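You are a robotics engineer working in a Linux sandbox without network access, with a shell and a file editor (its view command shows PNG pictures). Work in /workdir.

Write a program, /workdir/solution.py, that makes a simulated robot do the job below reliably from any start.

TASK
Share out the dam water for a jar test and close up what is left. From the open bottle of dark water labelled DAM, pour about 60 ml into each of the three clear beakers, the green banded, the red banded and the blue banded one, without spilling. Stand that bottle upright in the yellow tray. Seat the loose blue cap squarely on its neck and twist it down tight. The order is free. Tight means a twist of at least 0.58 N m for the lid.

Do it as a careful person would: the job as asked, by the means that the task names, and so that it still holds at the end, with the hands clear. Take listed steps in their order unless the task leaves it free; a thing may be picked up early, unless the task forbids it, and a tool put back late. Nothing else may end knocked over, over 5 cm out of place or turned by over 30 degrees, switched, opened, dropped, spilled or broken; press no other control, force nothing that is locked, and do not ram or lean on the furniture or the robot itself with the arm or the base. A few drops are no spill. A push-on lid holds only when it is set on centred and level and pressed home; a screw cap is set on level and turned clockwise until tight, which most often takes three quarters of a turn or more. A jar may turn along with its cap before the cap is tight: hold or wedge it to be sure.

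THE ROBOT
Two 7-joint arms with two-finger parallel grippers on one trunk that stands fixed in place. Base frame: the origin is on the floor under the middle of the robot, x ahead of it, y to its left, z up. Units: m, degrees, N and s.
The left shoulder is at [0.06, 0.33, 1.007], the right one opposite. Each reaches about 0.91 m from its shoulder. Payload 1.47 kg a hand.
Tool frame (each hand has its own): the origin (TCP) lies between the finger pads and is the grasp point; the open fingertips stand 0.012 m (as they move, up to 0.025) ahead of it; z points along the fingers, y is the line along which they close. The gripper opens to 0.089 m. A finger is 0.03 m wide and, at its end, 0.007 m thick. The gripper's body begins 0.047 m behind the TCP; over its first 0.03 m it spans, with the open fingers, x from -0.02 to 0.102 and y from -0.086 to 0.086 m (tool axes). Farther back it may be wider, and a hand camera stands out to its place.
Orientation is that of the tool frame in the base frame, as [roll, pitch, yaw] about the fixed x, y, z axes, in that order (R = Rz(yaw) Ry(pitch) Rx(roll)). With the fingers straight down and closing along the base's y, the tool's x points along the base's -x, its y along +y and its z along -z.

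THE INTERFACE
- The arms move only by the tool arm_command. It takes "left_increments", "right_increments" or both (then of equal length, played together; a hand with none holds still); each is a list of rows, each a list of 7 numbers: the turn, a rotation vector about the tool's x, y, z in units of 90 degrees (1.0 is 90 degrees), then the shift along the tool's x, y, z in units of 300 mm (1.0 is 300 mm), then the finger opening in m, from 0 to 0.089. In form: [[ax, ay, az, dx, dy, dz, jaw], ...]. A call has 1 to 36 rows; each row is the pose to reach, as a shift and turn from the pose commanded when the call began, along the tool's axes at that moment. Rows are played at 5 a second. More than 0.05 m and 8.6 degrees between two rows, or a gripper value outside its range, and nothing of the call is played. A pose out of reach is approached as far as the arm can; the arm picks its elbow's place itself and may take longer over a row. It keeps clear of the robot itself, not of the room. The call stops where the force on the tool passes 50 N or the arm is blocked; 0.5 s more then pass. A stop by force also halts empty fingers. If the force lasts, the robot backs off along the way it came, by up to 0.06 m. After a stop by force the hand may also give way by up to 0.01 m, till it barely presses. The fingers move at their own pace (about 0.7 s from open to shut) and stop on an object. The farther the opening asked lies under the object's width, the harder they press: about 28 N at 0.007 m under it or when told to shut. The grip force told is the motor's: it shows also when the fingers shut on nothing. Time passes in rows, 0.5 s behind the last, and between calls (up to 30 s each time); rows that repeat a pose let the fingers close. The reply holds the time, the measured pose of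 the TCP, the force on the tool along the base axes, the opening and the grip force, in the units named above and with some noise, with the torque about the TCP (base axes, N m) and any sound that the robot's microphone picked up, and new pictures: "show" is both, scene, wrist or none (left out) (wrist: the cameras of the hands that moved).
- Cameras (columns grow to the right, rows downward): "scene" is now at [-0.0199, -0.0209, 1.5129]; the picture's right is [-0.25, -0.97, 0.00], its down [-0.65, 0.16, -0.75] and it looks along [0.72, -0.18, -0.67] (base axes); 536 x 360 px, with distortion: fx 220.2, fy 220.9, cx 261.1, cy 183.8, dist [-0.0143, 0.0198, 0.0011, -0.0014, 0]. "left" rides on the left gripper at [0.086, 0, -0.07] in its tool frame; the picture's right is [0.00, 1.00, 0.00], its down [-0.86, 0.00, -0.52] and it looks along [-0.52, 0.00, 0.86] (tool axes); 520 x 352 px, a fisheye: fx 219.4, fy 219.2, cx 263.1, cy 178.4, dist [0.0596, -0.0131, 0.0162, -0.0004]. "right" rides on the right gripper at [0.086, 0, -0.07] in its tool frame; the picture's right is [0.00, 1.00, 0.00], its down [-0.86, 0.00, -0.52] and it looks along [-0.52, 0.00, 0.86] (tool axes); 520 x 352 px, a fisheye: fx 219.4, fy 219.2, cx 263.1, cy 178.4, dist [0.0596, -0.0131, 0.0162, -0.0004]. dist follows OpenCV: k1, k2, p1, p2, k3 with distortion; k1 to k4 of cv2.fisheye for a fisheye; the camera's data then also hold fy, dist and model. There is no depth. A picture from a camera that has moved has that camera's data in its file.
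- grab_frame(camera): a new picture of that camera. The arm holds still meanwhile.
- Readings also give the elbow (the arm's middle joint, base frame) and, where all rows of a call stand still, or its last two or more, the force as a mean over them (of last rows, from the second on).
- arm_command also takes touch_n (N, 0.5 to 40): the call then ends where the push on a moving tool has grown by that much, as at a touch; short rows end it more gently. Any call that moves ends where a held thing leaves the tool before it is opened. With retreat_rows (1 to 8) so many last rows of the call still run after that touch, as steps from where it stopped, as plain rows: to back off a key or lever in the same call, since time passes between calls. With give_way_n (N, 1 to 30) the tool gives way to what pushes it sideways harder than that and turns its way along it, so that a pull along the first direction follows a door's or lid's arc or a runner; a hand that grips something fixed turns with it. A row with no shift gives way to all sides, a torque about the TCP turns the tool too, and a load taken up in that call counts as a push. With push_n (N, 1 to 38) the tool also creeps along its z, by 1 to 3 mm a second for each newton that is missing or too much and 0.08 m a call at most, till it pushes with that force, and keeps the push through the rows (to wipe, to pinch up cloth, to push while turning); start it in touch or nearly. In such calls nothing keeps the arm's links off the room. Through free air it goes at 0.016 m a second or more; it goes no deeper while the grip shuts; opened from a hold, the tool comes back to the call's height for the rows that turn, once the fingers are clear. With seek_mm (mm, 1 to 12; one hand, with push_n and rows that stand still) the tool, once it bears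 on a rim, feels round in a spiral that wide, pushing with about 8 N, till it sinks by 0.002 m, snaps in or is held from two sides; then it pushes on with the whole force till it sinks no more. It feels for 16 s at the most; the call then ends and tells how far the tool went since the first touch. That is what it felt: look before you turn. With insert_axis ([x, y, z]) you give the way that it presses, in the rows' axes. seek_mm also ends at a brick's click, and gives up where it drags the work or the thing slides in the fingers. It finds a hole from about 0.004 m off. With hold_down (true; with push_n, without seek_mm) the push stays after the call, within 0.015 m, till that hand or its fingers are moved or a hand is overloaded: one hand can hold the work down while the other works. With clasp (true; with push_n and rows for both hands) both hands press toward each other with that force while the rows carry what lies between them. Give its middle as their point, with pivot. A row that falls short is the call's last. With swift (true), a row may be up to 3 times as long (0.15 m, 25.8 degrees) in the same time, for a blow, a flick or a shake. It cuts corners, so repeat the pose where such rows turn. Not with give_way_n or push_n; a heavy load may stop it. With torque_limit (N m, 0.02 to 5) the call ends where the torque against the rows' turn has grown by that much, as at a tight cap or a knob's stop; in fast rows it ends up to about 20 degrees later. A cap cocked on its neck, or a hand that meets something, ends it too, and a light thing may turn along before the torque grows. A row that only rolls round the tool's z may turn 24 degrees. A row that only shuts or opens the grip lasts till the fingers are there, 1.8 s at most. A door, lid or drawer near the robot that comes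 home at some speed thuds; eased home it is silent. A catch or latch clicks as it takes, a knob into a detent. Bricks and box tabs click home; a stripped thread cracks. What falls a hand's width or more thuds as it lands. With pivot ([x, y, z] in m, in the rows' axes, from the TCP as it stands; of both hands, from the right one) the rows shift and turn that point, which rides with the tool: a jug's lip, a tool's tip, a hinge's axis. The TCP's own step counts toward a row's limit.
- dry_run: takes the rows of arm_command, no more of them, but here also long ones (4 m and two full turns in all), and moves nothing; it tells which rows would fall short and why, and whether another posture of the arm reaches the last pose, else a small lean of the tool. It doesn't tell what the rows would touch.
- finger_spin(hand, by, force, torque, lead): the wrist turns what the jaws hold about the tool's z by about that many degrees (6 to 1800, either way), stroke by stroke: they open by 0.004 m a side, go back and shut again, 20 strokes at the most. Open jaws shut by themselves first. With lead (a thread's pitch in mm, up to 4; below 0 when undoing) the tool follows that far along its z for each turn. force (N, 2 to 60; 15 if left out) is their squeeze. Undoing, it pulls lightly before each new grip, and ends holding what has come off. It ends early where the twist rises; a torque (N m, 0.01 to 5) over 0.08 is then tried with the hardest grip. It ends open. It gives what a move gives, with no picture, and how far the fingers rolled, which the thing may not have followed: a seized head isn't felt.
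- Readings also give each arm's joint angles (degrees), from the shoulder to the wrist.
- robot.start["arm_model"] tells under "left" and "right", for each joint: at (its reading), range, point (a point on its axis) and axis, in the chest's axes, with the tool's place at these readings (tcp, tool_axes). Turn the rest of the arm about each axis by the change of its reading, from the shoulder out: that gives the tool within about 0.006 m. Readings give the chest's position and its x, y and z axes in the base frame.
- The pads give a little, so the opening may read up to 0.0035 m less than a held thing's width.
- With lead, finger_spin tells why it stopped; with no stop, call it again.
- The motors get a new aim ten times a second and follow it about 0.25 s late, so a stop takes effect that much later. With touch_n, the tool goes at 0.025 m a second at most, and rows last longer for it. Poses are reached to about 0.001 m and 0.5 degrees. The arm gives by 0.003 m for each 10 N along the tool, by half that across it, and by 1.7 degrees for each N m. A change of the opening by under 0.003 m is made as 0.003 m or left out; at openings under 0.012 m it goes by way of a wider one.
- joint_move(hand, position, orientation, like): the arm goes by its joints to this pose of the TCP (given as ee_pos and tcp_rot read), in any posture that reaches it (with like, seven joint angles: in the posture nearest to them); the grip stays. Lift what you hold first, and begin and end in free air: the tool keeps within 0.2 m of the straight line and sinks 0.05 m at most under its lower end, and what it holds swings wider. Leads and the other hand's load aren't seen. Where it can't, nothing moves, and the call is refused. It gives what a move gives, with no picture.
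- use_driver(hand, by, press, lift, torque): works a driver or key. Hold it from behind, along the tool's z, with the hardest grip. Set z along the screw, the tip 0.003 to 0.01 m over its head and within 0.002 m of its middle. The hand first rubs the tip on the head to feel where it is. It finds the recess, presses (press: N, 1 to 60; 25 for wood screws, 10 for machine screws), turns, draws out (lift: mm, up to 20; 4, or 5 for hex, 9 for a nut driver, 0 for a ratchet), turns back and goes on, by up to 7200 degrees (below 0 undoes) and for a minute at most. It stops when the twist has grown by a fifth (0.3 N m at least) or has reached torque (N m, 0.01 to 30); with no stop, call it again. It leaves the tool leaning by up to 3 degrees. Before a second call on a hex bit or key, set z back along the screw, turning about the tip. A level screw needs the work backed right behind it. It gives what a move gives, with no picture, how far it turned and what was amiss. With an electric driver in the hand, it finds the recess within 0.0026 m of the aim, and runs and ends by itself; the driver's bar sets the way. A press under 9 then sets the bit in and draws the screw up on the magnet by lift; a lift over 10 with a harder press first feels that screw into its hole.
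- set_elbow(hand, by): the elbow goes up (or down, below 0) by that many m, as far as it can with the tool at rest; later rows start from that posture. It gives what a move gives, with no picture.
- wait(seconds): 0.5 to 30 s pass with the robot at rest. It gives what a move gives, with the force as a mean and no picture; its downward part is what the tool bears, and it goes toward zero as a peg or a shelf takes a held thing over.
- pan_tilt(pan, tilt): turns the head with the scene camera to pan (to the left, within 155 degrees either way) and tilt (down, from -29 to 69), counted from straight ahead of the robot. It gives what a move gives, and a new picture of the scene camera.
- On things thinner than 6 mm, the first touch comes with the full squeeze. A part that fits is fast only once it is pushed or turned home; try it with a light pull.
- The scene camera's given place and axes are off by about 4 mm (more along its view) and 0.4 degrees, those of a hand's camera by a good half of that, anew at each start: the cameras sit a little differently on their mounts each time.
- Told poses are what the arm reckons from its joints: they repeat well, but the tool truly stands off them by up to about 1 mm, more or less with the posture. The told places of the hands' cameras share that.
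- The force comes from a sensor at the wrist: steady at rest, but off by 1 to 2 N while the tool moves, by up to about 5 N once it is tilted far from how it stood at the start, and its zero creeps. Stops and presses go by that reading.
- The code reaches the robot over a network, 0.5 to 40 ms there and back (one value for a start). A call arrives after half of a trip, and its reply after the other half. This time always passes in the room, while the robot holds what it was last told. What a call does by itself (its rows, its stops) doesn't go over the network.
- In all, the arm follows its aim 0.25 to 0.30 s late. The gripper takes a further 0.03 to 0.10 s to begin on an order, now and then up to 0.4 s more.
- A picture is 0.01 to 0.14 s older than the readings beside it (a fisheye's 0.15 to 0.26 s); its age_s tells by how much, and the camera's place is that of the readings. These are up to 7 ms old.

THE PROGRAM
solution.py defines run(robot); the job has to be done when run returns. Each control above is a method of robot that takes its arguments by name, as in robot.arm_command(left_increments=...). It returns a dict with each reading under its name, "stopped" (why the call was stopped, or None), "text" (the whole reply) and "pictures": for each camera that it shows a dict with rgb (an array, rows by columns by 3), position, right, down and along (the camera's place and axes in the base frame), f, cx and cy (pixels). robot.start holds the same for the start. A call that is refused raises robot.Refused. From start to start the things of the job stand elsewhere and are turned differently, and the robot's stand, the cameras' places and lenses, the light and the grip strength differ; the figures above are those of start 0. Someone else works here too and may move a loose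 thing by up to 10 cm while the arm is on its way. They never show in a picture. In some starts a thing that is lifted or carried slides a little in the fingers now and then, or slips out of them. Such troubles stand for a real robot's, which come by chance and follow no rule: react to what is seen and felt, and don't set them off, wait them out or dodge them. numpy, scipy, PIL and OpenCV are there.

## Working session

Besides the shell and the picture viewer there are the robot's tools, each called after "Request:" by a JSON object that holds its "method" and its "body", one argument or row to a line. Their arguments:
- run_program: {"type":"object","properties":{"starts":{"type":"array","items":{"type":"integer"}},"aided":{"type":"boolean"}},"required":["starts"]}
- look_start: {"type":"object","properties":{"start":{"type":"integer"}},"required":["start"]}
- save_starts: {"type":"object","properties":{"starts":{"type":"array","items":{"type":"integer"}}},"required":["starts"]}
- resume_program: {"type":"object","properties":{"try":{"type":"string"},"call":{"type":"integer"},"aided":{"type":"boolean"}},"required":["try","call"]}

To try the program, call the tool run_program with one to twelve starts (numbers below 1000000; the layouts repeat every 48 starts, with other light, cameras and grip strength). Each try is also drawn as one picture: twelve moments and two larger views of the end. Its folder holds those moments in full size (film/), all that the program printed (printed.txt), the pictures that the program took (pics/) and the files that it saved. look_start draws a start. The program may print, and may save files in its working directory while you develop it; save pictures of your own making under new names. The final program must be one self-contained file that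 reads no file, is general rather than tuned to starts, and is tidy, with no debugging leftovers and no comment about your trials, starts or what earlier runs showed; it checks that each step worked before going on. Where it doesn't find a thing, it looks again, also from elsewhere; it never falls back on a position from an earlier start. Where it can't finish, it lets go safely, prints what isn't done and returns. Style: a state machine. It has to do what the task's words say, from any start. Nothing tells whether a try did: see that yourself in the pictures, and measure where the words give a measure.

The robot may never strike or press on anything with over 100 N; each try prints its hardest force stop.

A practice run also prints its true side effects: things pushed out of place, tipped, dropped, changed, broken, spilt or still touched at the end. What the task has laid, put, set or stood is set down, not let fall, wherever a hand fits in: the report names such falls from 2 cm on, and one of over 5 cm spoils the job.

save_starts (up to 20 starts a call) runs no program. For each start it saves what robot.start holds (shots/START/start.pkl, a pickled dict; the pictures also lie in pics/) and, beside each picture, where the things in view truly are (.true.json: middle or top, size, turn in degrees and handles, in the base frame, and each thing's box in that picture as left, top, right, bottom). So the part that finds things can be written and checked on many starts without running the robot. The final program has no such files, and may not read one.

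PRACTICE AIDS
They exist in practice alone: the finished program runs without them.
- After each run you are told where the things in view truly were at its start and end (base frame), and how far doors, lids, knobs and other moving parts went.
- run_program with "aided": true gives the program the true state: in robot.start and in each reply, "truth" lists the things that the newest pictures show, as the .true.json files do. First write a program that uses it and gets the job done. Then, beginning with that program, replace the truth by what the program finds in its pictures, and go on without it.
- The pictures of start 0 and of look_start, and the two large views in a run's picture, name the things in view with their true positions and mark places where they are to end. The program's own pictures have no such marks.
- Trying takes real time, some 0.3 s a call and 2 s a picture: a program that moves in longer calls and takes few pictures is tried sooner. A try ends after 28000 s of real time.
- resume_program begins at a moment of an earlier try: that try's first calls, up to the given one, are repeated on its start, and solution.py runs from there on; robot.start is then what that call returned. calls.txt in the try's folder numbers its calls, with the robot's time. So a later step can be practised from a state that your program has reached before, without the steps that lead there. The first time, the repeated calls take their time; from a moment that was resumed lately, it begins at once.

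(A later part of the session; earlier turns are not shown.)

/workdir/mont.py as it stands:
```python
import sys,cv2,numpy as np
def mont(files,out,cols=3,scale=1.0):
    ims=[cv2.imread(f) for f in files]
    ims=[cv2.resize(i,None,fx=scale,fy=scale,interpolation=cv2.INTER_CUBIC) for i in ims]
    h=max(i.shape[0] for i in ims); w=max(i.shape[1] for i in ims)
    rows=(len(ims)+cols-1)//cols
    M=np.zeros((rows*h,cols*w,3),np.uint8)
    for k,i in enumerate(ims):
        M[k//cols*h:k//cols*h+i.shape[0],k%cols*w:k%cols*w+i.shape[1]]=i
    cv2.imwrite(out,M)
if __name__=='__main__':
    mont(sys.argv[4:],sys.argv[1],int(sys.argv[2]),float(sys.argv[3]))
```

```bash
cd /workdir/dev && cat p5_job.py
```

```text
# --------------------------------------------------------------------------- the job

VIEWPOINTS = (((0.47, 0.28, 1.18), 35), ((0.53, 0.16, 1.20), 45), ((0.53, 0.50, 1.20), 45))
PARKED = ((0.38, 0.58, 1.20), 35)
EMPTY_WEIGHT = 0.25
TWIST = 0.75
VISITS = {'survey': 6, 'recover': 6, 'take_bottle': 14, 'pour': 14}


def mirrored(hand, spot):
    """A pose that is given for the left hand as place and dip, for either hand."""
    (x, y, z), dip = spot
    return Pose(np.array([x, hand.side * y, z]), tool_frame(0, dip))


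def best_at_places(plans):
    """The best worth among the plans for each place."""
    return {tuple(plan.detail.place): plan.worth for plan in reversed(plans)}


def true_centre(looks, height):
    """A circle's place from two looks (tool pose, eye, place as seen) with the tool rolled between.

    The camera sits a little off its told place.  That error turns with the tool; the circle doesn't.
    """
    design, seen = [], []
    for pose, eye, place in looks:
        sight = above(place, height) - eye
        onto_level = np.eye(3) - np.outer(sight, UP) / sight[2]
        design.append(np.c_[np.eye(2), (onto_level @ pose.R)[:2, :2]])
        seen.append(place)
    fit = np.linalg.solve(np.concatenate(design), np.concatenate(seen))
    return fit[:2], float(np.linalg.norm(fit[2:]))


class Job:
    """The state machine: each state is a method that does one step and names the next state."""

    def __init__(self, robot):
        self.robot = robot
        self.hands = [Hand(robot, 'right'), Hand(robot, 'left')]
        self.room = Room()
        self.shares = dict.fromkeys(BEAKERS, 0.0)
        self.water = None
        self.cap = 'loose'
        self.carrier = self.capper = None

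    def run(self):
        state, visits = 'survey', Counter()
        while state != 'finish':
            visits[state] += 1
            if visits[state] > VISITS.get(state, 5):
                if state == 'recover':
                    break
                visits['recover'] = VISITS['recover'] - 1
                self.attempt('recover')
                break
            state = self.attempt(state)
        self.report()

    def attempt(self, state):
        print(state)
        try:
            return getattr(self, state)()
        except (Stuck, self.robot.Refused) as trouble:
            print(f'  {trouble}')
            return 'recover'

    def report(self):
        missing = [f'the {beaker} beaker has {self.shares[beaker]:.0f} ml' for beaker in self.unfilled()]
        missing += [] if self.cap == 'tight' else ['the cap is not tight']
        missing += [] if self.in_tray() else ['the bottle is not in the tray']
        print('Not done: ' + '; '.join(missing) if missing else 'Done.')

    # ----- what is known

    def unfilled(self):
        return [beaker for beaker in BEAKERS if self.shares[beaker] < SHARE - 8]

    def in_tray(self):
        places = self.room.places
        return 'bottle' in places and 'tray' in places and self.room.beyond_tray(places['bottle']) < -0.04

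    def other(self, hand):
        return self.hands[1 - self.hands.index(hand)]

    def next_step(self):
        """The state that goes on with the job while both hands are empty."""
        if self.unfilled():
            return 'take_bottle'
        if self.cap == 'tight':
            return 'withdraw' if self.in_tray() else 'take_bottle'
        stations = self.capping_stations([self.room.places['bottle']])
        if not stations:
            return 'take_bottle'
        self.capper = max(stations.values(), key=lambda station: station[0])[1]
        return 'take_cap' if self.cap == 'loose' else 'steady_bottle'

    # ----- looking

    def view(self, hand):
        return View(hand.picture(), np.r_[hand.balls(), self.other(hand).balls(with_load=False)])

    def take_in(self, view):
        """Note the things that stand in a view; their sightings by name."""
        room, held = self.room, [hand.load for hand in self.hands]
        box = (room.edge, room.edge + WORK_DEPTH, -0.8, 0.8)
        seen = see_beakers(view, box)
        if 'bottle' not in held or 'bottle' in room.places:
            seen['bottle'] = see_blue(view, box, 'bottle' if self.cap == 'loose' else 'closed')
        if 'cap' not in held and self.cap == 'loose':
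            seen['cap'] = see_blue(view, box, 'cap')
        tray, fit = see_tray([view], box)
        seen['tray'] = Sighting(tray, fit) if fit > 0.62 else None
        seen = {name: sighted for name, sighted in seen.items() if sighted}
        for name, sighted in seen.items():
            room.note(name, sighted)
        return seen

    def look(self, hand):
        return self.take_in(self.view(hand))

    def still_there(self, hand, name, place, within):
        """Look; whether a thing is seen within a distance of its place and nothing has been moved."""
        changes = self.room.changes
        seen = self.look(hand).get(name)
        if seen is None:
            raise Stuck(f'the {name} is not in sight')
        self.room.places[name] = seen.place
        return self.room.changes == changes and apart(seen.place, place) < within

    # ----- planning

    def imagine(self, hand, ways, jaw, **load):
        return foresee(self.room, hand, ways, 'there', jaw, **load)

    def plan(self, hand, ways, start, jaw, touches):
        """The best way from where the hand is, or None."""
        plans = foresee(self.room, hand, ways, start, jaw, hand.load, hand.grip, touches, self.other(hand))
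        return next((plan for plan in plans[:6] if start == 'swing' or hand.reaches(plan.route)), None)

    def plan_approach(self, hand, ways, jaw, touches):
        """Swing a parked hand near a thing and look at it; then the best of its ways from there."""
        if hand.load is None and hand.pose.p[2] > BENCH + FREE_H - 0.01:
            plan = self.plan(hand, ways(), 'swing', jaw, touches)
            if plan:
                hand.swing(plan.route[0], plan.posture)
                self.look(hand)
        plan = self.plan(hand, ways(), 'here', jaw, touches)
        if plan is None:
            raise Stuck(f'the {hand.name} hand has no clear way to the {touches[0]}')
        if hand.load is None and hand.jaw != jaw:
            hand.set_jaw(jaw)
        return plan

    def free_spots(self):
        """Places on the front of the bench with room round them."""
        room = self.room
        others = [place for name, place in room.places.items() if name != 'tray']
        spots = itertools.product(room.edge + np.array([0.045, 0.075, 0.11, 0.15]), np.arange(-0.40, 0.45, 0.035))
        return [spot for spot in spots
                if room.beyond_tray(spot) > 0.055 and all(apart(spot, place) > 0.095 for place in others)]

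    def grasp_worths(self, hand, spots, grips, lift):
        ways = (way for spot in spots for way in ways_to_grasp(hand, spot, grips, lift))
        return best_at_places(self.imagine(hand, ways, OPEN, touches=('bottle',)))

    def capping_stations(self, spots):
        """The spots where one hand can cap the bottle while the other steadies it: (worth, capper)."""
        stations = {}
        for capper in self.hands:
            fetch = 0.0
            if self.cap == 'loose':
                ways = ways_from_above(capper, self.room.places['cap'], CAP_H, 0.0, CAP_GRIPS)
                fetch = max((plan.worth for plan in self.imagine(capper, ways, CAP_JAW, touches=('cap',))), default=None)
            if fetch is None:
                continue
            near = [spot for spot in spots if apart(spot, capper.model.points[0]) < 0.68]
            ways = (way for spot in near
                    for way in ways_from_above(capper, spot, CLOSED_H + CAP_H, CLOSED_H, CAP_GRIPS[:1]))
            caps = best_at_places(self.imagine(capper, ways, CAP_JAW, touches=('bottle',)))
            for spot, hold in self.grasp_worths(self.other(capper), caps, STEADY_GRIPS, 0.0).items():
                worth = fetch + caps[spot] + hold
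                if spot not in stations or worth > stations[spot][0]:
                    stations[spot] = (worth, capper)
        return stations

    def pouring_ways(self, hand, grip, beaker):
        water = KEPT[0] if self.water is None else self.water
        last = tilt_keeping(water + self.shares[beaker] - SHARE - 35)
        return ways_to_pour(hand, grip, beaker, self.room.places[beaker], last)

    def tray_ways(self, hand, grip):
        x, y, yaw = self.room.places['tray']
        for offset in itertools.product((0.0, -0.035, 0.035), (0.0, -0.02, 0.02)):
            place = (x, y) + turn(UP, yaw)[:2, :2] @ offset
            yield from ways_to_set(hand, grip, place, TRAY_FLOOR, -15 * math.hypot(*offset))

    def fitness(self, hand):
        """How good a hand is for the bottle: whether it can take it, what it can do with it, how well."""
        grasps = self.grasp_worths(hand, [self.room.places['bottle']], CARRY_GRIPS, CARRY_H)
        if not grasps:
            return False, 0, 0.0
        load = {'load': 'bottle', 'grip': CARRY_GRIPS[0][0]}
        errands = [self.imagine(hand, self.pouring_ways(hand, load['grip'], beaker), 2 * BOTTLE_R,
                                touches=(beaker,), **load) for beaker in self.unfilled()]
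        if self.cap == 'tight':
            errands.append(self.imagine(hand, self.tray_ways(hand, load['grip']), OPEN, touches=('bottle',), **load))
        worths = [plans[0].worth for plans in errands if plans]
        return True, len(worths), sum(worths) + max(grasps.values())

    # ----- parts of steps

    def park(self, hand):
        hand.swing(mirrored(hand, PARKED))

    def grasp_bottle(self, hand, grips, lift):
        """Bring the open fingers round the bottle, looking on the way; the plan, or None if it has moved."""
        places = self.room.places
        plan = self.plan_approach(hand, lambda: ways_to_grasp(hand, places['bottle'], grips, lift), OPEN, ('bottle',))
        high, near, at, _ = plan.route
        hand.move(high, near)
        if self.still_there(hand, 'bottle', plan.detail.place, 0.012):
            aimed = places['bottle']
            hand.move(shifted(at, np.r_[aimed - plan.detail.place, 0]), step=0.015)
            if self.still_there(hand, 'bottle', aimed, 0.008):
                return plan
        hand.move(near, high)
        return None

    def come_over(self, hand, name, top, height, grips):
        """Centre the hand over a round thing by two looks; (pose to go down to, grip), or None."""
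        places = self.room.places
        plan = self.plan_approach(hand, lambda: ways_from_above(hand, places[name], top, height, grips),
                                  CAP_JAW, (name,))
        high, first, second, near, at = plan.route

        def aimed(pose):
            return shifted(pose, np.r_[places[name] - plan.detail.place, 0])

        looks = []
        for route in ((high, first), (second,)):
            hand.move(*map(aimed, route), rest=2)
            if not self.still_there(hand, name, places[name], 0.012):
                hand.move(high)
                return None
            looks.append((hand.pose, hand.pose.p + hand.pose.R @ CAMERA, places[name]))
        places[name], error = true_centre(looks, top)
        if error > 0.008:
            hand.move(high)
            return None
        hand.move(aimed(near), step=0.02, rest=2)
        return aimed(at), plan.detail.grip

    def put_down(self, hand, plan):
        """Carry the load to a plan's place, lower it until it stands, let go and leave."""
        over, at, near, high = plan.route
        load = hand.load
        hand.move(over, shifted(at, UP * 0.010), step=0.02)
        if not hand.lower(0.022):
            hand.move(over)
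            raise Stuck(f'nothing bears the {load}')
        hand.let_go()
        self.room.note(load, Sighting(plan.detail.place, 0.0))
        hand.move(near, high)
        self.look(hand)

    # ----- the states

    def survey(self):
        """Find everything anew with both hands' cameras, from more viewpoints if need be."""
        room = self.room = Room()
        wanted = {'bottle', 'tray', *BEAKERS} | ({'cap'} if self.cap == 'loose' else set())
        for viewpoint in VIEWPOINTS:
            for hand in self.hands:
                hand.swing(mirrored(hand, viewpoint))
            views = [self.view(hand) for hand in self.hands]
            room.edge = room.edge or see_bench_edge(views)
            for view in views:
                self.take_in(view)
            tray, fit = see_tray(views, (room.edge, room.edge + WORK_DEPTH, -0.8, 0.8))
            if fit > 0.55:
                room.note('tray', Sighting(tray, fit))
            if wanted <= set(room.places):
                return self.next_step()
        raise Stuck('not found: ' + ', '.join(sorted(wanted - set(room.places))))

    def take_bottle(self):
        """Pick the bottle up with the hand that can do most with it."""
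        hand = self.carrier = max(self.hands, key=self.fitness)
        self.park(self.other(hand))
        plan = self.grasp_bottle(hand, CARRY_GRIPS, CARRY_H)
        if plan is None:
            return 'take_bottle'
        empty = hand.weight()
        hand.close_on('bottle', plan.detail.grip)
        del self.room.places['bottle']
        hand.move(shifted(hand.pose, UP * CARRY_H), step=0.015)
        if self.water is None:
            self.water = (hand.weight() - empty - EMPTY_WEIGHT) / 0.00981
            print(f'  the bottle holds about {self.water:.0f} ml')
        return 'pour' if self.unfilled() else 'stand_in_tray' if self.cap == 'tight' else 'set_down'

    def pour(self):
        """Give one beaker its share, taking the hardest one in reach first, while the tilt is least."""
        hand, places = self.carrier, self.room.places
        plans = [self.plan(hand, self.pouring_ways(hand, hand.grip, beaker), 'here', hand.width, (beaker,))
                 for beaker in self.unfilled()]
        plan = min(filter(None, plans), key=lambda plan: plan.worth, default=None)
        if plan is None:
            return 'set_down'
        spout, (upright, peek) = plan.detail, plan.route[:2]
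        aimed = places[spout.beaker]
        hand.move(upright, peek, step=0.02, swing=5)
        try:
            if self.still_there(hand, spout.beaker, aimed, 0.012):
                self.fill(hand, spout)
        finally:
            if hand.load:
                hand.move(peek, upright, step=0.02)
        return 'pour'

    def fill(self, hand, spout):
        """Tip the bottle step by step, each step aimed by the water that is seen in the beaker."""
        beaker, place = spout.beaker, self.room.places[spout.beaker]
        share = self.shares[beaker]
        both, tilt = self.water + share, TILTS[0]

        def tip(to, swing):
            tilts = np.linspace(tilt, to, math.ceil(abs(to - tilt) / swing) + 1)[1:]
            hand.move(*(tipped(hand.grip, place, spout, each) for each in tilts), swing=8)
            return to

        hand.move(tipped(hand.grip, place, spout, tilt), step=0.02, swing=5)
        try:
            tilt = tip(max(tilt + 1, tilt_keeping(self.water + 20)), 4)
            while share < SHARE - 2.5 and tilt < TILTS[-1]:
                aim = share + min(22, max(0.75 * (SHARE - share), 3))
                tilt = tip(max(tilt + 0.2, tilt_keeping(both - aim)), 1)
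                hand.weight(2.0)
                seen = see_water(self.view(hand), place)
                share = both - kept_at(tilt) if seen is None else seen
                both = share + kept_at(tilt)
                self.shares[beaker], self.water = share, both - share
                print(f'  {beaker}: tilt {tilt:.1f}, seen {seen}, both {both:.0f}')
        finally:
            if hand.load:
                tip(TILTS[0], 5)

    def set_down(self):
        """Stand the bottle on the bench where it can be capped, or else where the other hand can take it."""
        hand, spots = self.carrier, self.free_spots()
        if self.unfilled() or self.cap == 'tight':
            worths = self.grasp_worths(self.other(hand), spots, CARRY_GRIPS[:1], CARRY_H)
        else:
            worths = {spot: worth for spot, (worth, _) in self.capping_stations(spots).items()}
        ways = (way for spot, worth in worths.items() for way in ways_to_set(hand, hand.grip, spot, bonus=worth))
        plan = self.plan(hand, ways, 'here', OPEN, ('bottle',))
        if plan is None:
            raise Stuck('no place to set the bottle down')
        self.put_down(hand, plan)
        return self.next_step()

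    def take_cap(self):
        """Pick the cap up squarely and hold it ready beside the bottle."""
        hand = self.capper
        self.park(self.other(hand))
        found = self.come_over(hand, 'cap', CAP_H, 0.0, CAP_GRIPS)
        if found is None:
            return self.next_step()
        at, grip = found
        hand.move(at, step=0.008, rest=2)
        hand.close_on('cap', grip)
        del self.room.places['cap']
        plan = self.plan(hand, ways_to_wait(hand, grip, self.room.places['bottle']), 'here', hand.width, ('cap',))
        if plan is None:
            raise Stuck('no way to carry the cap')
        hand.move(*plan.route, step=0.02)
        return 'steady_bottle'

    def steady_bottle(self):
        """Hold the standing bottle low down, so that it can't shift or turn under the cap."""
        hand = self.other(self.capper)
        if self.capper.load is None:
            self.park(self.capper)
        plan = self.grasp_bottle(hand, STEADY_GRIPS, 0.0)
        if plan is None:
            return 'steady_bottle'
        hand.close_on('bottle', plan.detail.grip)
        self.way_out = plan.route[1::-1]
        return 'seat_cap' if self.cap == 'loose' else 'tighten'

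    def seat_cap(self):
        """Lower the cap onto the neck and press it on."""
        hand = self.capper
        found = self.come_over(hand, 'bottle', RING_H, SEATED_H, ((hand.grip, 0.0),))
        if found is None:
            return 'seat_cap'
        at, _ = found
        near = hand.pose
        hand.move(shifted(at, UP * (MOUTH_H - SEATED_H + 0.004)), step=0.005, rest=2)
        hand.lower(MOUTH_H - SEATED_H + 0.010)
        down = (-UP @ hand.pose.R).tolist()
        for feeling in ({}, {'seek_mm': 4}):
            print(f'  cap at {hand.load_frame().p[2] - BENCH:.4f}')
            hand.play([hand.pose] * 6, push_n=7, insert_axis=down, **feeling)
            print(f'  cap at {hand.load_frame().p[2] - BENCH:.4f}')
            if hand.load_frame().p[2] < BENCH + SEATED_H + 0.004:
                hand.let_go(CAP_JAW)
                self.cap = 'seated'
                break
        hand.move(shifted(near, UP * 0.02), step=0.015)
        return 'seat_cap' if self.cap == 'loose' else 'tighten'

    def tighten(self):
        """Screw the cap down until the wrist feels the twist, then let go with both hands."""
        hand, holder = self.capper, self.other(self.capper)
        found = self.come_over(hand, 'bottle', SEATED_H + CAP_H, SEATED_H, CAP_GRIPS[:1])
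        if found is None:
            return 'tighten'
        near = hand.pose
        hand.move(found[0], step=0.008, rest=2)
        for _ in range(3):
            reply = hand.note(self.robot.finger_spin(hand=hand.name, by=540, force=20, torque=TWIST, lead=3))
            print('  ' + ' / '.join(reply['text'].split('\n')[-3:]))
            if 'rose to the torque' in reply['text']:
                self.cap = 'tight'
                break
        hand.let_go(CAP_JAW)
        hand.move(shifted(near, UP * 0.02), step=0.015)
        if self.cap != 'tight':
            return 'tighten'
        hand.move(Pose(above(near.p, FREE_H) - heading(hand.bearing(near.p)) * 0.08, near.R))
        self.park(hand)
        holder.let_go()
        holder.move(*self.way_out)
        return self.next_step()

    def stand_in_tray(self):
        """Carry the closed bottle to the tray, look at the tray again, and stand the bottle in it."""
        hand = self.carrier
        self.look(hand)
        plan = self.plan(hand, self.tray_ways(hand, hand.grip), 'here', OPEN, ('bottle',))
        if plan is None:
            return 'set_down'
        over, changes = plan.route[0], self.room.changes
        short_of = [pose for pose in between(hand.pose, over, 0.02, 5) if apart(pose.p, over.p) > 0.2]
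        if short_of:
            hand.move(short_of[-1])
            self.look(hand)
        if self.room.changes != changes:
            return 'stand_in_tray'
        self.put_down(hand, plan)
        return self.next_step()

    def withdraw(self):
        """Take the hands away and see that the closed bottle stands in the tray."""
        hand = min(self.hands, key=lambda hand: apart(hand.pose.p, self.room.places['bottle']))
        self.park(self.other(hand))
        hand.swing(Pose(np.array([0.47, self.room.places['bottle'][1], 1.18]), tool_frame(0, 35)))
        if 'bottle' not in self.look(hand):
            return 'survey'
        return 'finish' if self.in_tray() else self.next_step()

    def recover(self):
        """Put down what the hands hold and lift them clear, to start afresh."""
        for hand in sorted(self.hands, key=lambda hand: -hand.pose.p[2]):
            if hand.load and hand.load_frame().p[2] > BENCH + 0.004:
                ways = (way for spot in self.free_spots() for way in ways_to_set(hand, hand.grip, spot))
                plan = self.plan(hand, ways, 'here', OPEN, (hand.load,))
                if plan is None:
                    raise Stuck(f'no place to put the {hand.load} down')
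                self.put_down(hand, plan)
            elif hand.pose.p[2] < BENCH + FREE_H - 0.01:
                hand.let_go(CAP_JAW if hand.pose.R[2, 2] < -0.8 else OPEN)
                back = shifted(hand.pose, UP * 0.02 - hand.pose.R[:, 2] * 0.05)
                hand.move(back, Pose(above(back.p, FREE_H) - heading(hand.bearing(back.p)) * 0.04, back.R))
            hand.let_go()
            self.park(hand)
        return 'survey'


def run(robot):
    Job(robot).run()
```

```bash
cd /workdir/dev && cat mock.py && cat lib.py && cat dbg.py && cat tail_cal.py && cat side.py && cat mkdump.sh && ls . ../runs && nproc && free -g
```

```text
"""Offline mock: kinematics by the program's own model, perception from the truth."""
import sys,pickle,time,io,contextlib,json,os
os.environ['OMP_NUM_THREADS']='1'; os.environ['OPENBLAS_NUM_THREADS']='1'
from truth import truth
for f in ('p0_head.py','p1_vision.py','p2_model.py','p3_ways.py','p4_hand.py','p5_job.py'):
    exec(compile(open('/workdir/dev/'+f).read(),f,'exec'))
def layout(s,rng=None):
    T={k:np.array(v,float) for k,v in truth(s).items()}
    S=pickle.load(open(f'/workdir/shots/{s%48}/start.pkl','rb'))
    E=json.load(open('/workdir/dev/edges.json'))[str(s%48)]
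    T['cap']=np.array(E['cap']); edge=E['edge']
    if rng is not None:
        for _ in range(200):
            n=rng.choice(['bottle','cap','green','red','blue']); a=rng.uniform(0,6.28); p=T[n]+rng.uniform(.04,.1)*heading(math.degrees(a))[:2]
            R=Room(); R.places=T
            if edge+.04<p[0]<edge+.27 and R.beyond_tray(p)>.05 and all(apart(p,T[k])>.085 for k in T if k not in(n,'tray')):
                T[n]=p; break
    return S,T,edge
class Refused(Exception): pass
class Mock:
    Refused=Refused
    def __init__(s,S,T,edge):
        s.start=S; s.T=T; s.edge=edge; s.t=0; s.log=[]; s.water=255.; s.sh=dict.fromkeys(BEAKERS,0.)
        ch=Pose(np.array(S['chest position']),np.eye(3))
        s.m={h:ArmModel(S['arm_model'][h],ch) for h in('left','right')}
        for m in s.m.values(): m.high[3]=math.radians(181); m.low[3]=math.radians(24)
        s.q={h:np.radians(S[h+'_joint angles']) for h in s.m}; s.w=dict.fromkeys(s.m,OPEN); s.job=None
    def pose(s,h):
        t=s.m[h].links(s.q[h][None])[0]; return Pose(t.p[0],t.R[0])
    def reply(s,stopped=None,text=''):
        r={'stopped':stopped,'text':text,'t':s.t}
        for i,h in enumerate(('right','left')):
            p=s.pose(h); r[h+'_ee_pos']=p.p.tolist(); r[h+'_tcp_rot']=Rotation.from_matrix(p.R).as_euler('xyz',degrees=True).tolist()
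            r[h+'_joint angles']=np.degrees(s.q[h]).tolist(); r[h+'_width']=s.w[h]
            r[h+'_mean force']=[0,0,-(s.water*.00981+.25) if s.job.hands[i].load=='bottle' else 0]; r[h+'_moment']=[0,0,.7]; r[h+'_ft_force']=[0,0,0]
        return r
    def goto(s,h,pose):
        for p in between(s.pose(h),pose,.03,8): s.q[h]=s.m[h].follow(s.q[h][None],stacked([p]),4)[0][0][...]
    def arm_command(s,touch_n=None,**kw):
        h='left' if 'left_increments' in kw else 'right'; rows=kw[h+'_increments']; b=s.pose(h); assert 1<=len(rows)<=36
        hand=s.job.hands[h=='left']; s.t+=.5; last=np.zeros(6)
        for r in rows:
            d=np.array(r[:6])-last; last=np.array(r[:6]); assert np.linalg.norm(d[3:])*.3<.05
            s.goto(h,Pose(b.p+b.R@np.array(r[3:6])*.3,b.R@Rotation.from_rotvec(np.array(r[:3])*math.pi/2).as_matrix())); s.t+=.2
            s.w[h]=.058 if abs(r[6]-.045)<1e-6 else .0415 if r[6]<.03 else r[6]
            if hand.load and touch_n:
                hand.pose=s.pose(h); f=hand.load_frame().p
                onb=hand.load=='cap' and 'bottle' in s.T and apart(f,s.T['bottle'])<.01
                if f[2]<BENCH+(SEATED_H if onb else .002):
                    if onb: s.T.pop('cap',None)
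                    else: s.T[hand.load]=f[:2]
                    return s.reply('touch')
        return s.reply()
    def dry_run(s,**kw): return {'text':'every row is in reach'}
    def joint_move(s,hand,position,orientation,like):
        g=Pose(np.array(position),Rotation.from_euler('xyz',orientation,degrees=True).as_matrix())
        s.q[hand]=s.m[hand].follow(np.radians(like)[None],stacked([g]),6)[0][0]; s.t+=4; return s.reply()
    def wait(s,seconds): s.t+=seconds; return s.reply()
    def finger_spin(s,**kw): s.t+=26; return s.reply(text='fingers rolled: 240.0\nstrokes: 4\nstopped: the twist at the wrist rose to the torque asked for')
class MJob(Job):
    def view(s,hand): return hand
    def take_in(s,view):
        held=[h.load for h in s.hands]; seen={}
        for n,p in s.robot.T.items():
            if n in held and not(n=='bottle' and n in s.room.places): continue
            seen[n]=Sighting(p,2.); s.room.note(n,seen[n])
        return seen
    def plan(s,hand,ways,start,jaw,touches):
        p=Job.plan(s,hand,ways,start,jaw,touches)
        if start=='here':
            d=p and p.detail
            print('   plan',hand.name,touches,None if p is None else round(p.worth,2),
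              (d.beaker,round(d.yaw),round(d.towards-d.yaw),d.lift) if isinstance(d,Spout) else (np.round(d.place,3),round(math.degrees(math.asin(-d.grip.R[2,2]*.99999)))) if d else '')
            if p: s.robot.log.append((round(float(p.worth),1),touches[0],hand.name))
        return p
    def check_grip(s,*a,**k): return False
def main(seed,disturb,verbose):
    global see_water,see_tray,see_bench_edge
    S,T,edge=layout(seed,np.random.default_rng(seed) if disturb else None); r=Mock(S,T,edge)
    see_bench_edge=lambda v:edge; see_tray=lambda v,b:(T['tray'],.8)
    def see_water(hand,place):
        b=min(BEAKERS,key=lambda b:apart(T[b],place)); k=kept_at(math.degrees(math.acos(hand.load_frame().R[2,2])))
        if k<r.water: r.sh[b]+=r.water-k; r.water=k
        return r.sh[b]
    j=r.job=MJob(r); t0=time.time(); buf=io.StringIO()
    with contextlib.redirect_stdout(buf): j.run()
    out=buf.getvalue()
    if verbose: print({k:np.round(v,3).tolist() for k,v in T.items()}); print(out)
    L=out.split('\n'); st=[l for l in L if l and not l.startswith(' ')]
    print(seed,st[-1][:40],'takes',st.count('take_bottle'),'rec',st.count('recover'),'cap',j.capper and j.capper.name,'sim %.0f cpu %.0f'%(r.t,time.time()-t0),'worst',sorted(r.log)[:2],flush=True)
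if __name__=='__main__':
    a=sys.argv[1:]; d='-d' in a; v='-v' in a
    for s in [int(x) for x in a if x[0]!='-']: main(s,d,v)
import json,glob,sys,time,pickle,os
from truth import truth
for f in ('p0_head.py','p1_vision.py','p2_model.py','p3_ways.py','p4_hand.py','p5_job.py'):
    exec(compile(open('/workdir/dev/'+f).read(),f,'exec'))
np.set_printoptions(precision=4,suppress=True,linewidth=160)
def load(f):
    f=f[:-4] if f.endswith('.png') else f
    p=json.load(open(f+'.json'))
    for k in ('position','right','down','along','dist'): p[k]=np.array(p[k],float)
    p['rgb']=cv2.imread(f+'.png')[:,:,::-1].copy(); return p
def tool_of(p):
    C=np.array([[0,1,0],[-0.8563,0,-0.5166],[-0.5166,0,0.8563]]).T
    R=np.array([p['right'],p['down'],p['along']]).T@C.T
    R=Rotation.from_matrix(R).as_matrix()
    return Pose(p['position']-R@CAMERA,R)
def frame_of(p,grip):
    t=tool_of(p); A=t.R@grip.R.T; return Pose(t.p-A@grip.p,A)
def own_balls(p,w,load=None,grip=None):
    t=tool_of(p); B=np.r_[fingertip_balls(w),hand_balls(w),load_balls(load,grip)]; B[:,:3]=B[:,:3]@t.R.T+t.p; return B
def draw(p,pts,col=(0,255,0),im=None,sc=2):
    if im is None: im=cv2.resize(p['rgb'][:,:,::-1].copy(),None,fx=sc,fy=sc,interpolation=cv2.INTER_CUBIC)
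    for u,v in View(p).pixels(pts): 
        if abs(u)<2000 and abs(v)<2000: cv2.circle(im,(int((u+.5)*sc),int((v+.5)*sc)),1,col,-1)
    return im
import mock,sys
from mock import *
orig=MJob.plan
def plan(s,hand,ways,start,jaw,touches):
    ways=list(ways); p=orig(s,hand,ways,start,jaw,touches)
    if p is None and start=='here':
        on=np.r_[fingertip_balls(jaw),load_balls(hand.load,hand.grip),hand_balls(jaw)]; O=s.other(hand).balls(); n=8+len(load_balls(hand.load,hand.grip))
        for w in ways[::max(1,len(ways)//14)]:
            q=hand.posture[None]; worst=(1,); bad=None
            P=path([hand.pose,*w.route],.03,10)
            for k,ps in enumerate(P):
                q,m=hand.model.follow(q,stacked([ps]),4); B=hand.model.balls(q,on)
                if m[0]>.002 and bad is None: bad=(k,np.degrees(q[0]).round().tolist())
                for nm,g in s.room.gaps(B).items():
                    g=g[0].copy()
                    if nm in('bench',*touches): g[:n]=1
                    worst=min(worst,(round(g.min(),4),nm,int(g.argmin()),k))
                D=cdist(B[0,:,:3],O[:,:3])-B[0,:,3:]-O[:,3]; worst=min(worst,(round(D.min(),4),'arm',str(np.unravel_index(D.argmin(),D.shape)),k))
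            print(len(P),worst,bad,file=sys.stderr)
        sys.exit()
    return p
MJob.plan=plan
mock.main(int(sys.argv[1]),len(sys.argv)>2,True)


def side_views(job):
    for b in BEAKERS:
        place = job.room.places[b]; best = None
        for hand in job.hands:
            ways = []
            for sw, roll, dist in itertools.product(range(-60, 61, 15), (-90, 0, 90), (0.10, 0.15)):
                yaw = hand.bearing(place) + sw
                at = Pose(above(place, 0.085 if roll else 0.05) - heading(yaw) * (dist - 0.02), tool_frame(yaw, 8) @ turn(UP, roll))
                eye = at.p + at.R @ CAMERA
                sight = np.array([[[*(eye + (above(place, 0.02) - eye) * t), 0.02] for t in np.linspace(0.1, 0.9, 9)]])
                if min(g.min() for n, g in job.room.gaps(sight).items() if n not in (b, 'bench')) > 0:
                    ways.append(Way([Pose(above(at.p, 0.24), at.R), at], (1.5 if roll else 0) - 10 * dist, None))
            plans = foresee(job.room, hand, ways, 'there', 0.02)
            if plans and (best is None or plans[0].worth > best[0].worth): best = (plans[0], hand)
        if best is None: print('no side view', b); continue
        plan, hand = best
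        job.park(job.other(hand)); hand.set_jaw(0.02); hand.swing(plan.route[0], plan.posture); hand.move(plan.route[1], rest=2)
        p = hand.picture(); import pickle; pickle.dump((p, place, job.shares[b]), open(f'side_{b}.pkl', 'wb'))
        hand.move(plan.route[0])


def run(robot):
    job = Job(robot)
    job.run()
    print('shares', job.shares)
    try:
        side_views(job)
    except Exception as e:
        print('side views failed', repr(e))
from lib import *
def rect(f):
    p,place,est=pickle.load(open(f,'rb')); v=View(p)
    to=v.eye[:2]-place; a0=math.atan2(to[1],to[0])
    ang=a0+np.radians(np.linspace(-80,80,240)); hs=np.arange(.1,-.012,-.00025)
    P=np.stack(np.broadcast_arrays(place[0]+.0345*np.cos(ang)[None],place[1]+.0345*np.sin(ang)[None],BENCH+hs[:,None]),-1)
    w=v.pixels(P).astype(np.float32); im=cv2.remap(p['rgb'][:,:,::-1].copy(),w[...,0],w[...,1],cv2.INTER_CUBIC)
    im=np.clip(im*(150/np.percentile(im,70)),0,255).astype(np.uint8)
    for h in range(0,100,10): y=int((.1-h/1000)/.00025); cv2.line(im,(0,y),(8,y),(0,255,255))
    cv2.putText(im,'%s %.0f'%(f.split('/')[-2][-7:]+f[-9:-4],est),(2,14),0,.45,(0,255,255))
    return im
if __name__=='__main__':
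    F=sys.argv[1:]; ims=[rect(f) for f in F]
    while len(ims)%6: ims.append(ims[0]*0)
    cv2.imwrite('/tmp/m.png',np.vstack([np.hstack(ims[k:k+6]) for k in range(0,len(ims),6)]))
#!/bin/bash
# start which hand edge
cd /workdir/dev; python3 - "$@" <<'PY'
import sys; from truth import truth
s,w,h,e=sys.argv[1:5]; T=truth(int(s)); P={k:T[k] for k in ('green','red','blue','tray')}
for a in sys.argv[5:]: k,x,y=a.split(','); P[k]=[float(x),float(y)]
open('/tmp/cfg.py','w').write(f'\nPLACES={P}\nWHICH={w!r}\nHAND={h}\nEDGE={e}\n')
PY
./mkdev.sh tail_model.py /tmp/cfg.py tail_dump.py
.:
base.py
cam.py
dbg.py
e1.py
e2.py
e3.py
e4.py
e5.py
e6.py
edges.json
edges.py
iktest.py
kin.py
lib.py
mk.sh
mkdev.sh
mkdump.sh
mock.py
p0_head.py
p1_vision.py
p2_model.py
p3_ways.py
p4_hand.py
p5_job.py
side.py
t_survey.py
t_w.py
tail_cal.py
tail_dump.py
tail_model.py
tools.py
truth.py

../runs:
002_start1
005_start0
006_start0
007_start0
008_start0
009_start1
009_start10
009_start11
009_start12
009_start2
009_start3
009_start4
009_start5
009_start6
009_start7
009_start8
009_start9
010_start0
011_start1
011_start2
011_start3
011_start5
012_start3
013_start3
014_start3
2
               total        used        free      shared  buff/cache   available
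Mem:               3           0           3           0           0           3
Swap:              0           0           0
```

```bash
cd /workdir && cat runs/011_start3/printed.txt; cat runs/011_start1/printed.txt; head -c 2500 runs/011_start3/calls.txt; ls runs/011_start3/pics | head -100
```

```text
survey
take_bottle
  the bottle holds about 207 ml
pour
  red: tilt 74.0, seen 37.161306249350666, both 222
  red: tilt 76.1, seen 67.26759005087654, both 235
pour
  blue: tilt 78.7, seen 0.0, both 146
  blue: tilt 81.2, seen 28.681075435092268, both 152
  blue: tilt 83.8, seen 47.431032174294984, both 149
  blue: tilt 84.9, seen 58.42677878479039, both 151
pour
  green: tilt 87.6, seen 0.0, both 70
  green: tilt 90.6, seen 28.23980598581215, both 77
  green: tilt 93.9, seen 52.496744723790314, both 79
  green: tilt 94.9, seen 53.60916487236047, both 74
  green: tilt 95.8, seen 64.93992865049847, both 81
pour
set_down
take_cap
steady_bottle
seat_cap
seat_cap
  the bottle is not in sight
recover
survey
take_cap
steady_bottle
seat_cap
seat_cap
  the bottle is not in sight
recover
survey
take_cap
steady_bottle
seat_cap
recover
Not done: the cap is not tight; the bottle is not in the tray
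shares {'green': 64.93992865049847, 'red': 67.26759005087654, 'blue': 58.42677878479039}
survey
take_bottle
  the bottle holds about 262 ml
pour
  red: tilt 64.1, seen 0.0, both 240
  red: tilt 69.0, seen 9.987690301683555, both 228
  red: tilt 72.5, seen 23.40852955236136, both 219
  red: tilt 75.3, seen 54.63954461023536, both 229
  red: tilt 75.8, seen 63.12482466394386, both 233
pour
  blue: tilt 78.4, seen 0.0, both 148
  blue: tilt 81.0, seen 14.0019073979454, both 140
  blue: tilt 83.5, seen 40.01837253460789, both 144
  blue: tilt 85.3, seen 58.47939913528135, both 147
pour
  the green is not in sight
recover
survey
take_bottle
pour
  green: tilt 88.1, seen 0.0, both 67
  green: tilt 91.1, seen 18.567190278615644, both 64
  green: tilt 94.5, seen 44.865859577691374, both 68
  green: tilt 96.9, seen 87.34903824972517, both 99
pour
set_down
take_cap
steady_bottle
seat_cap
  the bottle is not in sight
recover
survey
take_cap
steady_bottle
seat_cap
  the bottle is not in sight
recover
survey
take_cap
steady_bottle
seat_cap
  the bottle is not in sight
recover
survey
take_cap
steady_bottle
seat_cap
  the bottle is not in sight
recover
survey
take_cap
steady_bottle
seat_cap
  the bottle is not in sight
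recover
  it found no way there; nothing moved
Not done: the cap is not tight; the bottle is not in the tray
shares {'green': 87.34903824972517, 'red': 63.12482466394386, 'blue': 58.47939913528135}
side views failed Refused('it found no way there; nothing moved')
1 3.9 s joint_move
2 7.7 s joint_move
3 7.7 s grab_frame
4 7.8 s grab_frame
5 11.3 s joint_move
6 14.1 s joint_move
7 14.1 s grab_frame
8 14.5 s dry_run
9 16.6 s arm_command
10 16.6 s grab_frame
11 18.6 s arm_command
12 18.6 s grab_frame
13 21.0 s wait
14 22.5 s arm_command
15 24.6 s arm_command
16 26.6 s wait
17 26.8 s dry_run
18 27.1 s dry_run
19 27.4 s dry_run
20 34.9 s arm_command
21 34.9 s grab_frame
22 36.7 s arm_command
23 38.8 s arm_command
24 41.0 s arm_command
25 43.5 s wait
26 43.5 s grab_frame
27 44.8 s arm_command
28 47.4 s wait
29 47.4 s grab_frame
30 49.7 s arm_command
31 52.1 s arm_command
32 52.3 s dry_run
33 52.5 s dry_run
34 57.0 s arm_command
35 57.0 s grab_frame
36 58.6 s arm_command
37 61.2 s arm_command
38 63.1 s arm_command
39 65.6 s wait
40 65.6 s grab_frame
41 67.0 s arm_command
42 69.5 s wait
43 69.5 s grab_frame
44 70.9 s arm_command
45 73.4 s wait
46 73.4 s grab_frame
47 74.6 s arm_command
48 77.1 s wait
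49 77.1 s grab_frame
50 79.7 s arm_command
51 82.0 s arm_command
52 82.2 s dry_run
53 86.3 s arm_command
54 86.3 s grab_frame
55 88.2 s arm_command
56 91.2 s arm_command
57 93.2 s arm_command
58 95.7 s wait
59 95.7 s grab_frame
60 97.1 s arm_command
61 99.6 s wait
62 99.6 s grab_frame
63 101.2 s arm_command
64 103.7 s wait
65 103.7 s grab_frame
66 104.7 s arm_command
67 107.2 s wait
68 107.2 s grab_frame
69 108.1 s arm_command
70 110.6 s wait
71 110.6 s grab_frame
72 113.8 s arm_command
73 116.2 s arm_command
74 117.3 s dry_run
75 121.6 s arm_command
76 124.1 s arm_command
77 125.4 s arm_command
78 127.8 s arm_command
79 127.8 s grab_frame
80 131.4 s joint_move
81 134.6 s joint_move
82 134.6 s grab_frame
83 135.0 s dry_run
84 137.3 s arm_command
85 139.5 s arm_command
86 139.5 s grab_frame
87 143.3 s arm_command
88 143.3 s grab_frame
89 145.1 s arm_command
90 146.8 s arm_command
91 148.4 s arm_command
92 148.4 s dry_run
93 155.9 s arm_command
94 159.7 s joint_move
95 159.7 s grab_frame
96 159.9 s dry_run
97 161.9 s arm_command
98 161.9 s grab_frame
99 163.9 s arm_command
100 163.9 s grab_frame
101 165.7 s arm_command
102 165.7 s dry_run
103 168.3 s arm_command
104 168.3 s grab_frame
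105 169.7 s arm_command
106 169.7 s dry_run
107 171.3 s arm_command
108 171.3 s grab_frame
109 175.1 s arm_command
110 175.1 s grab_frame
111 175.7 s dry_run
112 179.2 s arm_command
113 182.0 s arm_command
114 183.5 s arm_command
115 185.8 s arm_command
116 185.8 s grab_frame
117 187.3 s arm_command
118 189.9 s joint_move
119 191.4 s arm_command
120000_left.json
000_left.png
000_right.json
000_right.png
000_scene.json
000_scene.png
004_right.json
004_right.png
005_left.json
005_left.png
009_right.json
009_right.png
012_right.json
012_right.png
014_right.json
014_right.png
026_right.json
026_right.png
032_right.json
032_right.png
036_right.json
036_right.png
043_right.json
043_right.png
050_right.json
050_right.png
053_right.json
053_right.png
057_right.json
057_right.png
061_right.json
061_right.png
067_right.json
067_right.png
074_right.json
074_right.png
078_right.json
078_right.png
081_right.json
081_right.png
085_right.json
085_right.png
088_right.json
088_right.png
098_right.json
098_right.png
102_left.json
102_left.png
107_left.json
107_left.png
109_left.json
109_left.png
118_right.json
118_right.png
121_right.json
121_right.png
123_right.json
123_right.png
128_left.json
128_left.png
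132_left.json
132_left.png
135_left.json
135_left.png
142_left.json
142_left.png
152_right.json
152_right.png
153_left.json
153_left.png
157_left.json
157_left.png
161_left.json
161_left.png
163_left.json
163_left.png
172_right.json
172_right.png
175_right.json
175_right.png
177_right.json
177_right.png
181_left.json
181_left.png
186_left.json
186_left.png
192_left.json
192_left.png
202_right.json
202_right.png
203_left.json
203_left.png
207_left.json
207_left.png
211_left.json
211_left.png
213_left.json
213_left.png
221_right.json
221_right.png
```

```bash
cd /workdir && python3 mont.py /tmp/m.png 3 1 runs/011_start3/pics/{021,026,029,035,040,049,054,059,071}_right.png 2>&1 | tail -1; ls runs/011_start3/pics/*right.png | head -20
```

```text
runs/011_start3/pics/000_right.png
runs/011_start3/pics/004_right.png
runs/011_start3/pics/009_right.png
runs/011_start3/pics/012_right.png
runs/011_start3/pics/014_right.png
runs/011_start3/pics/026_right.png
runs/011_start3/pics/032_right.png
runs/011_start3/pics/036_right.png
runs/011_start3/pics/043_right.png
runs/011_start3/pics/050_right.png
runs/011_start3/pics/053_right.png
runs/011_start3/pics/057_right.png
runs/011_start3/pics/061_right.png
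runs/011_start3/pics/067_right.png
runs/011_start3/pics/074_right.png
runs/011_start3/pics/078_right.png
runs/011_start3/pics/081_right.png
runs/011_start3/pics/085_right.png
runs/011_start3/pics/088_right.png
runs/011_start3/pics/098_right.png
```

```bash
cd /workdir && python3 mont.py /tmp/m.png 3 1 runs/011_start3/pics/{026,032,036,043,050,057,067,074,078}_right.png 2>&1 | tail -1
```

```text
(no output)
```

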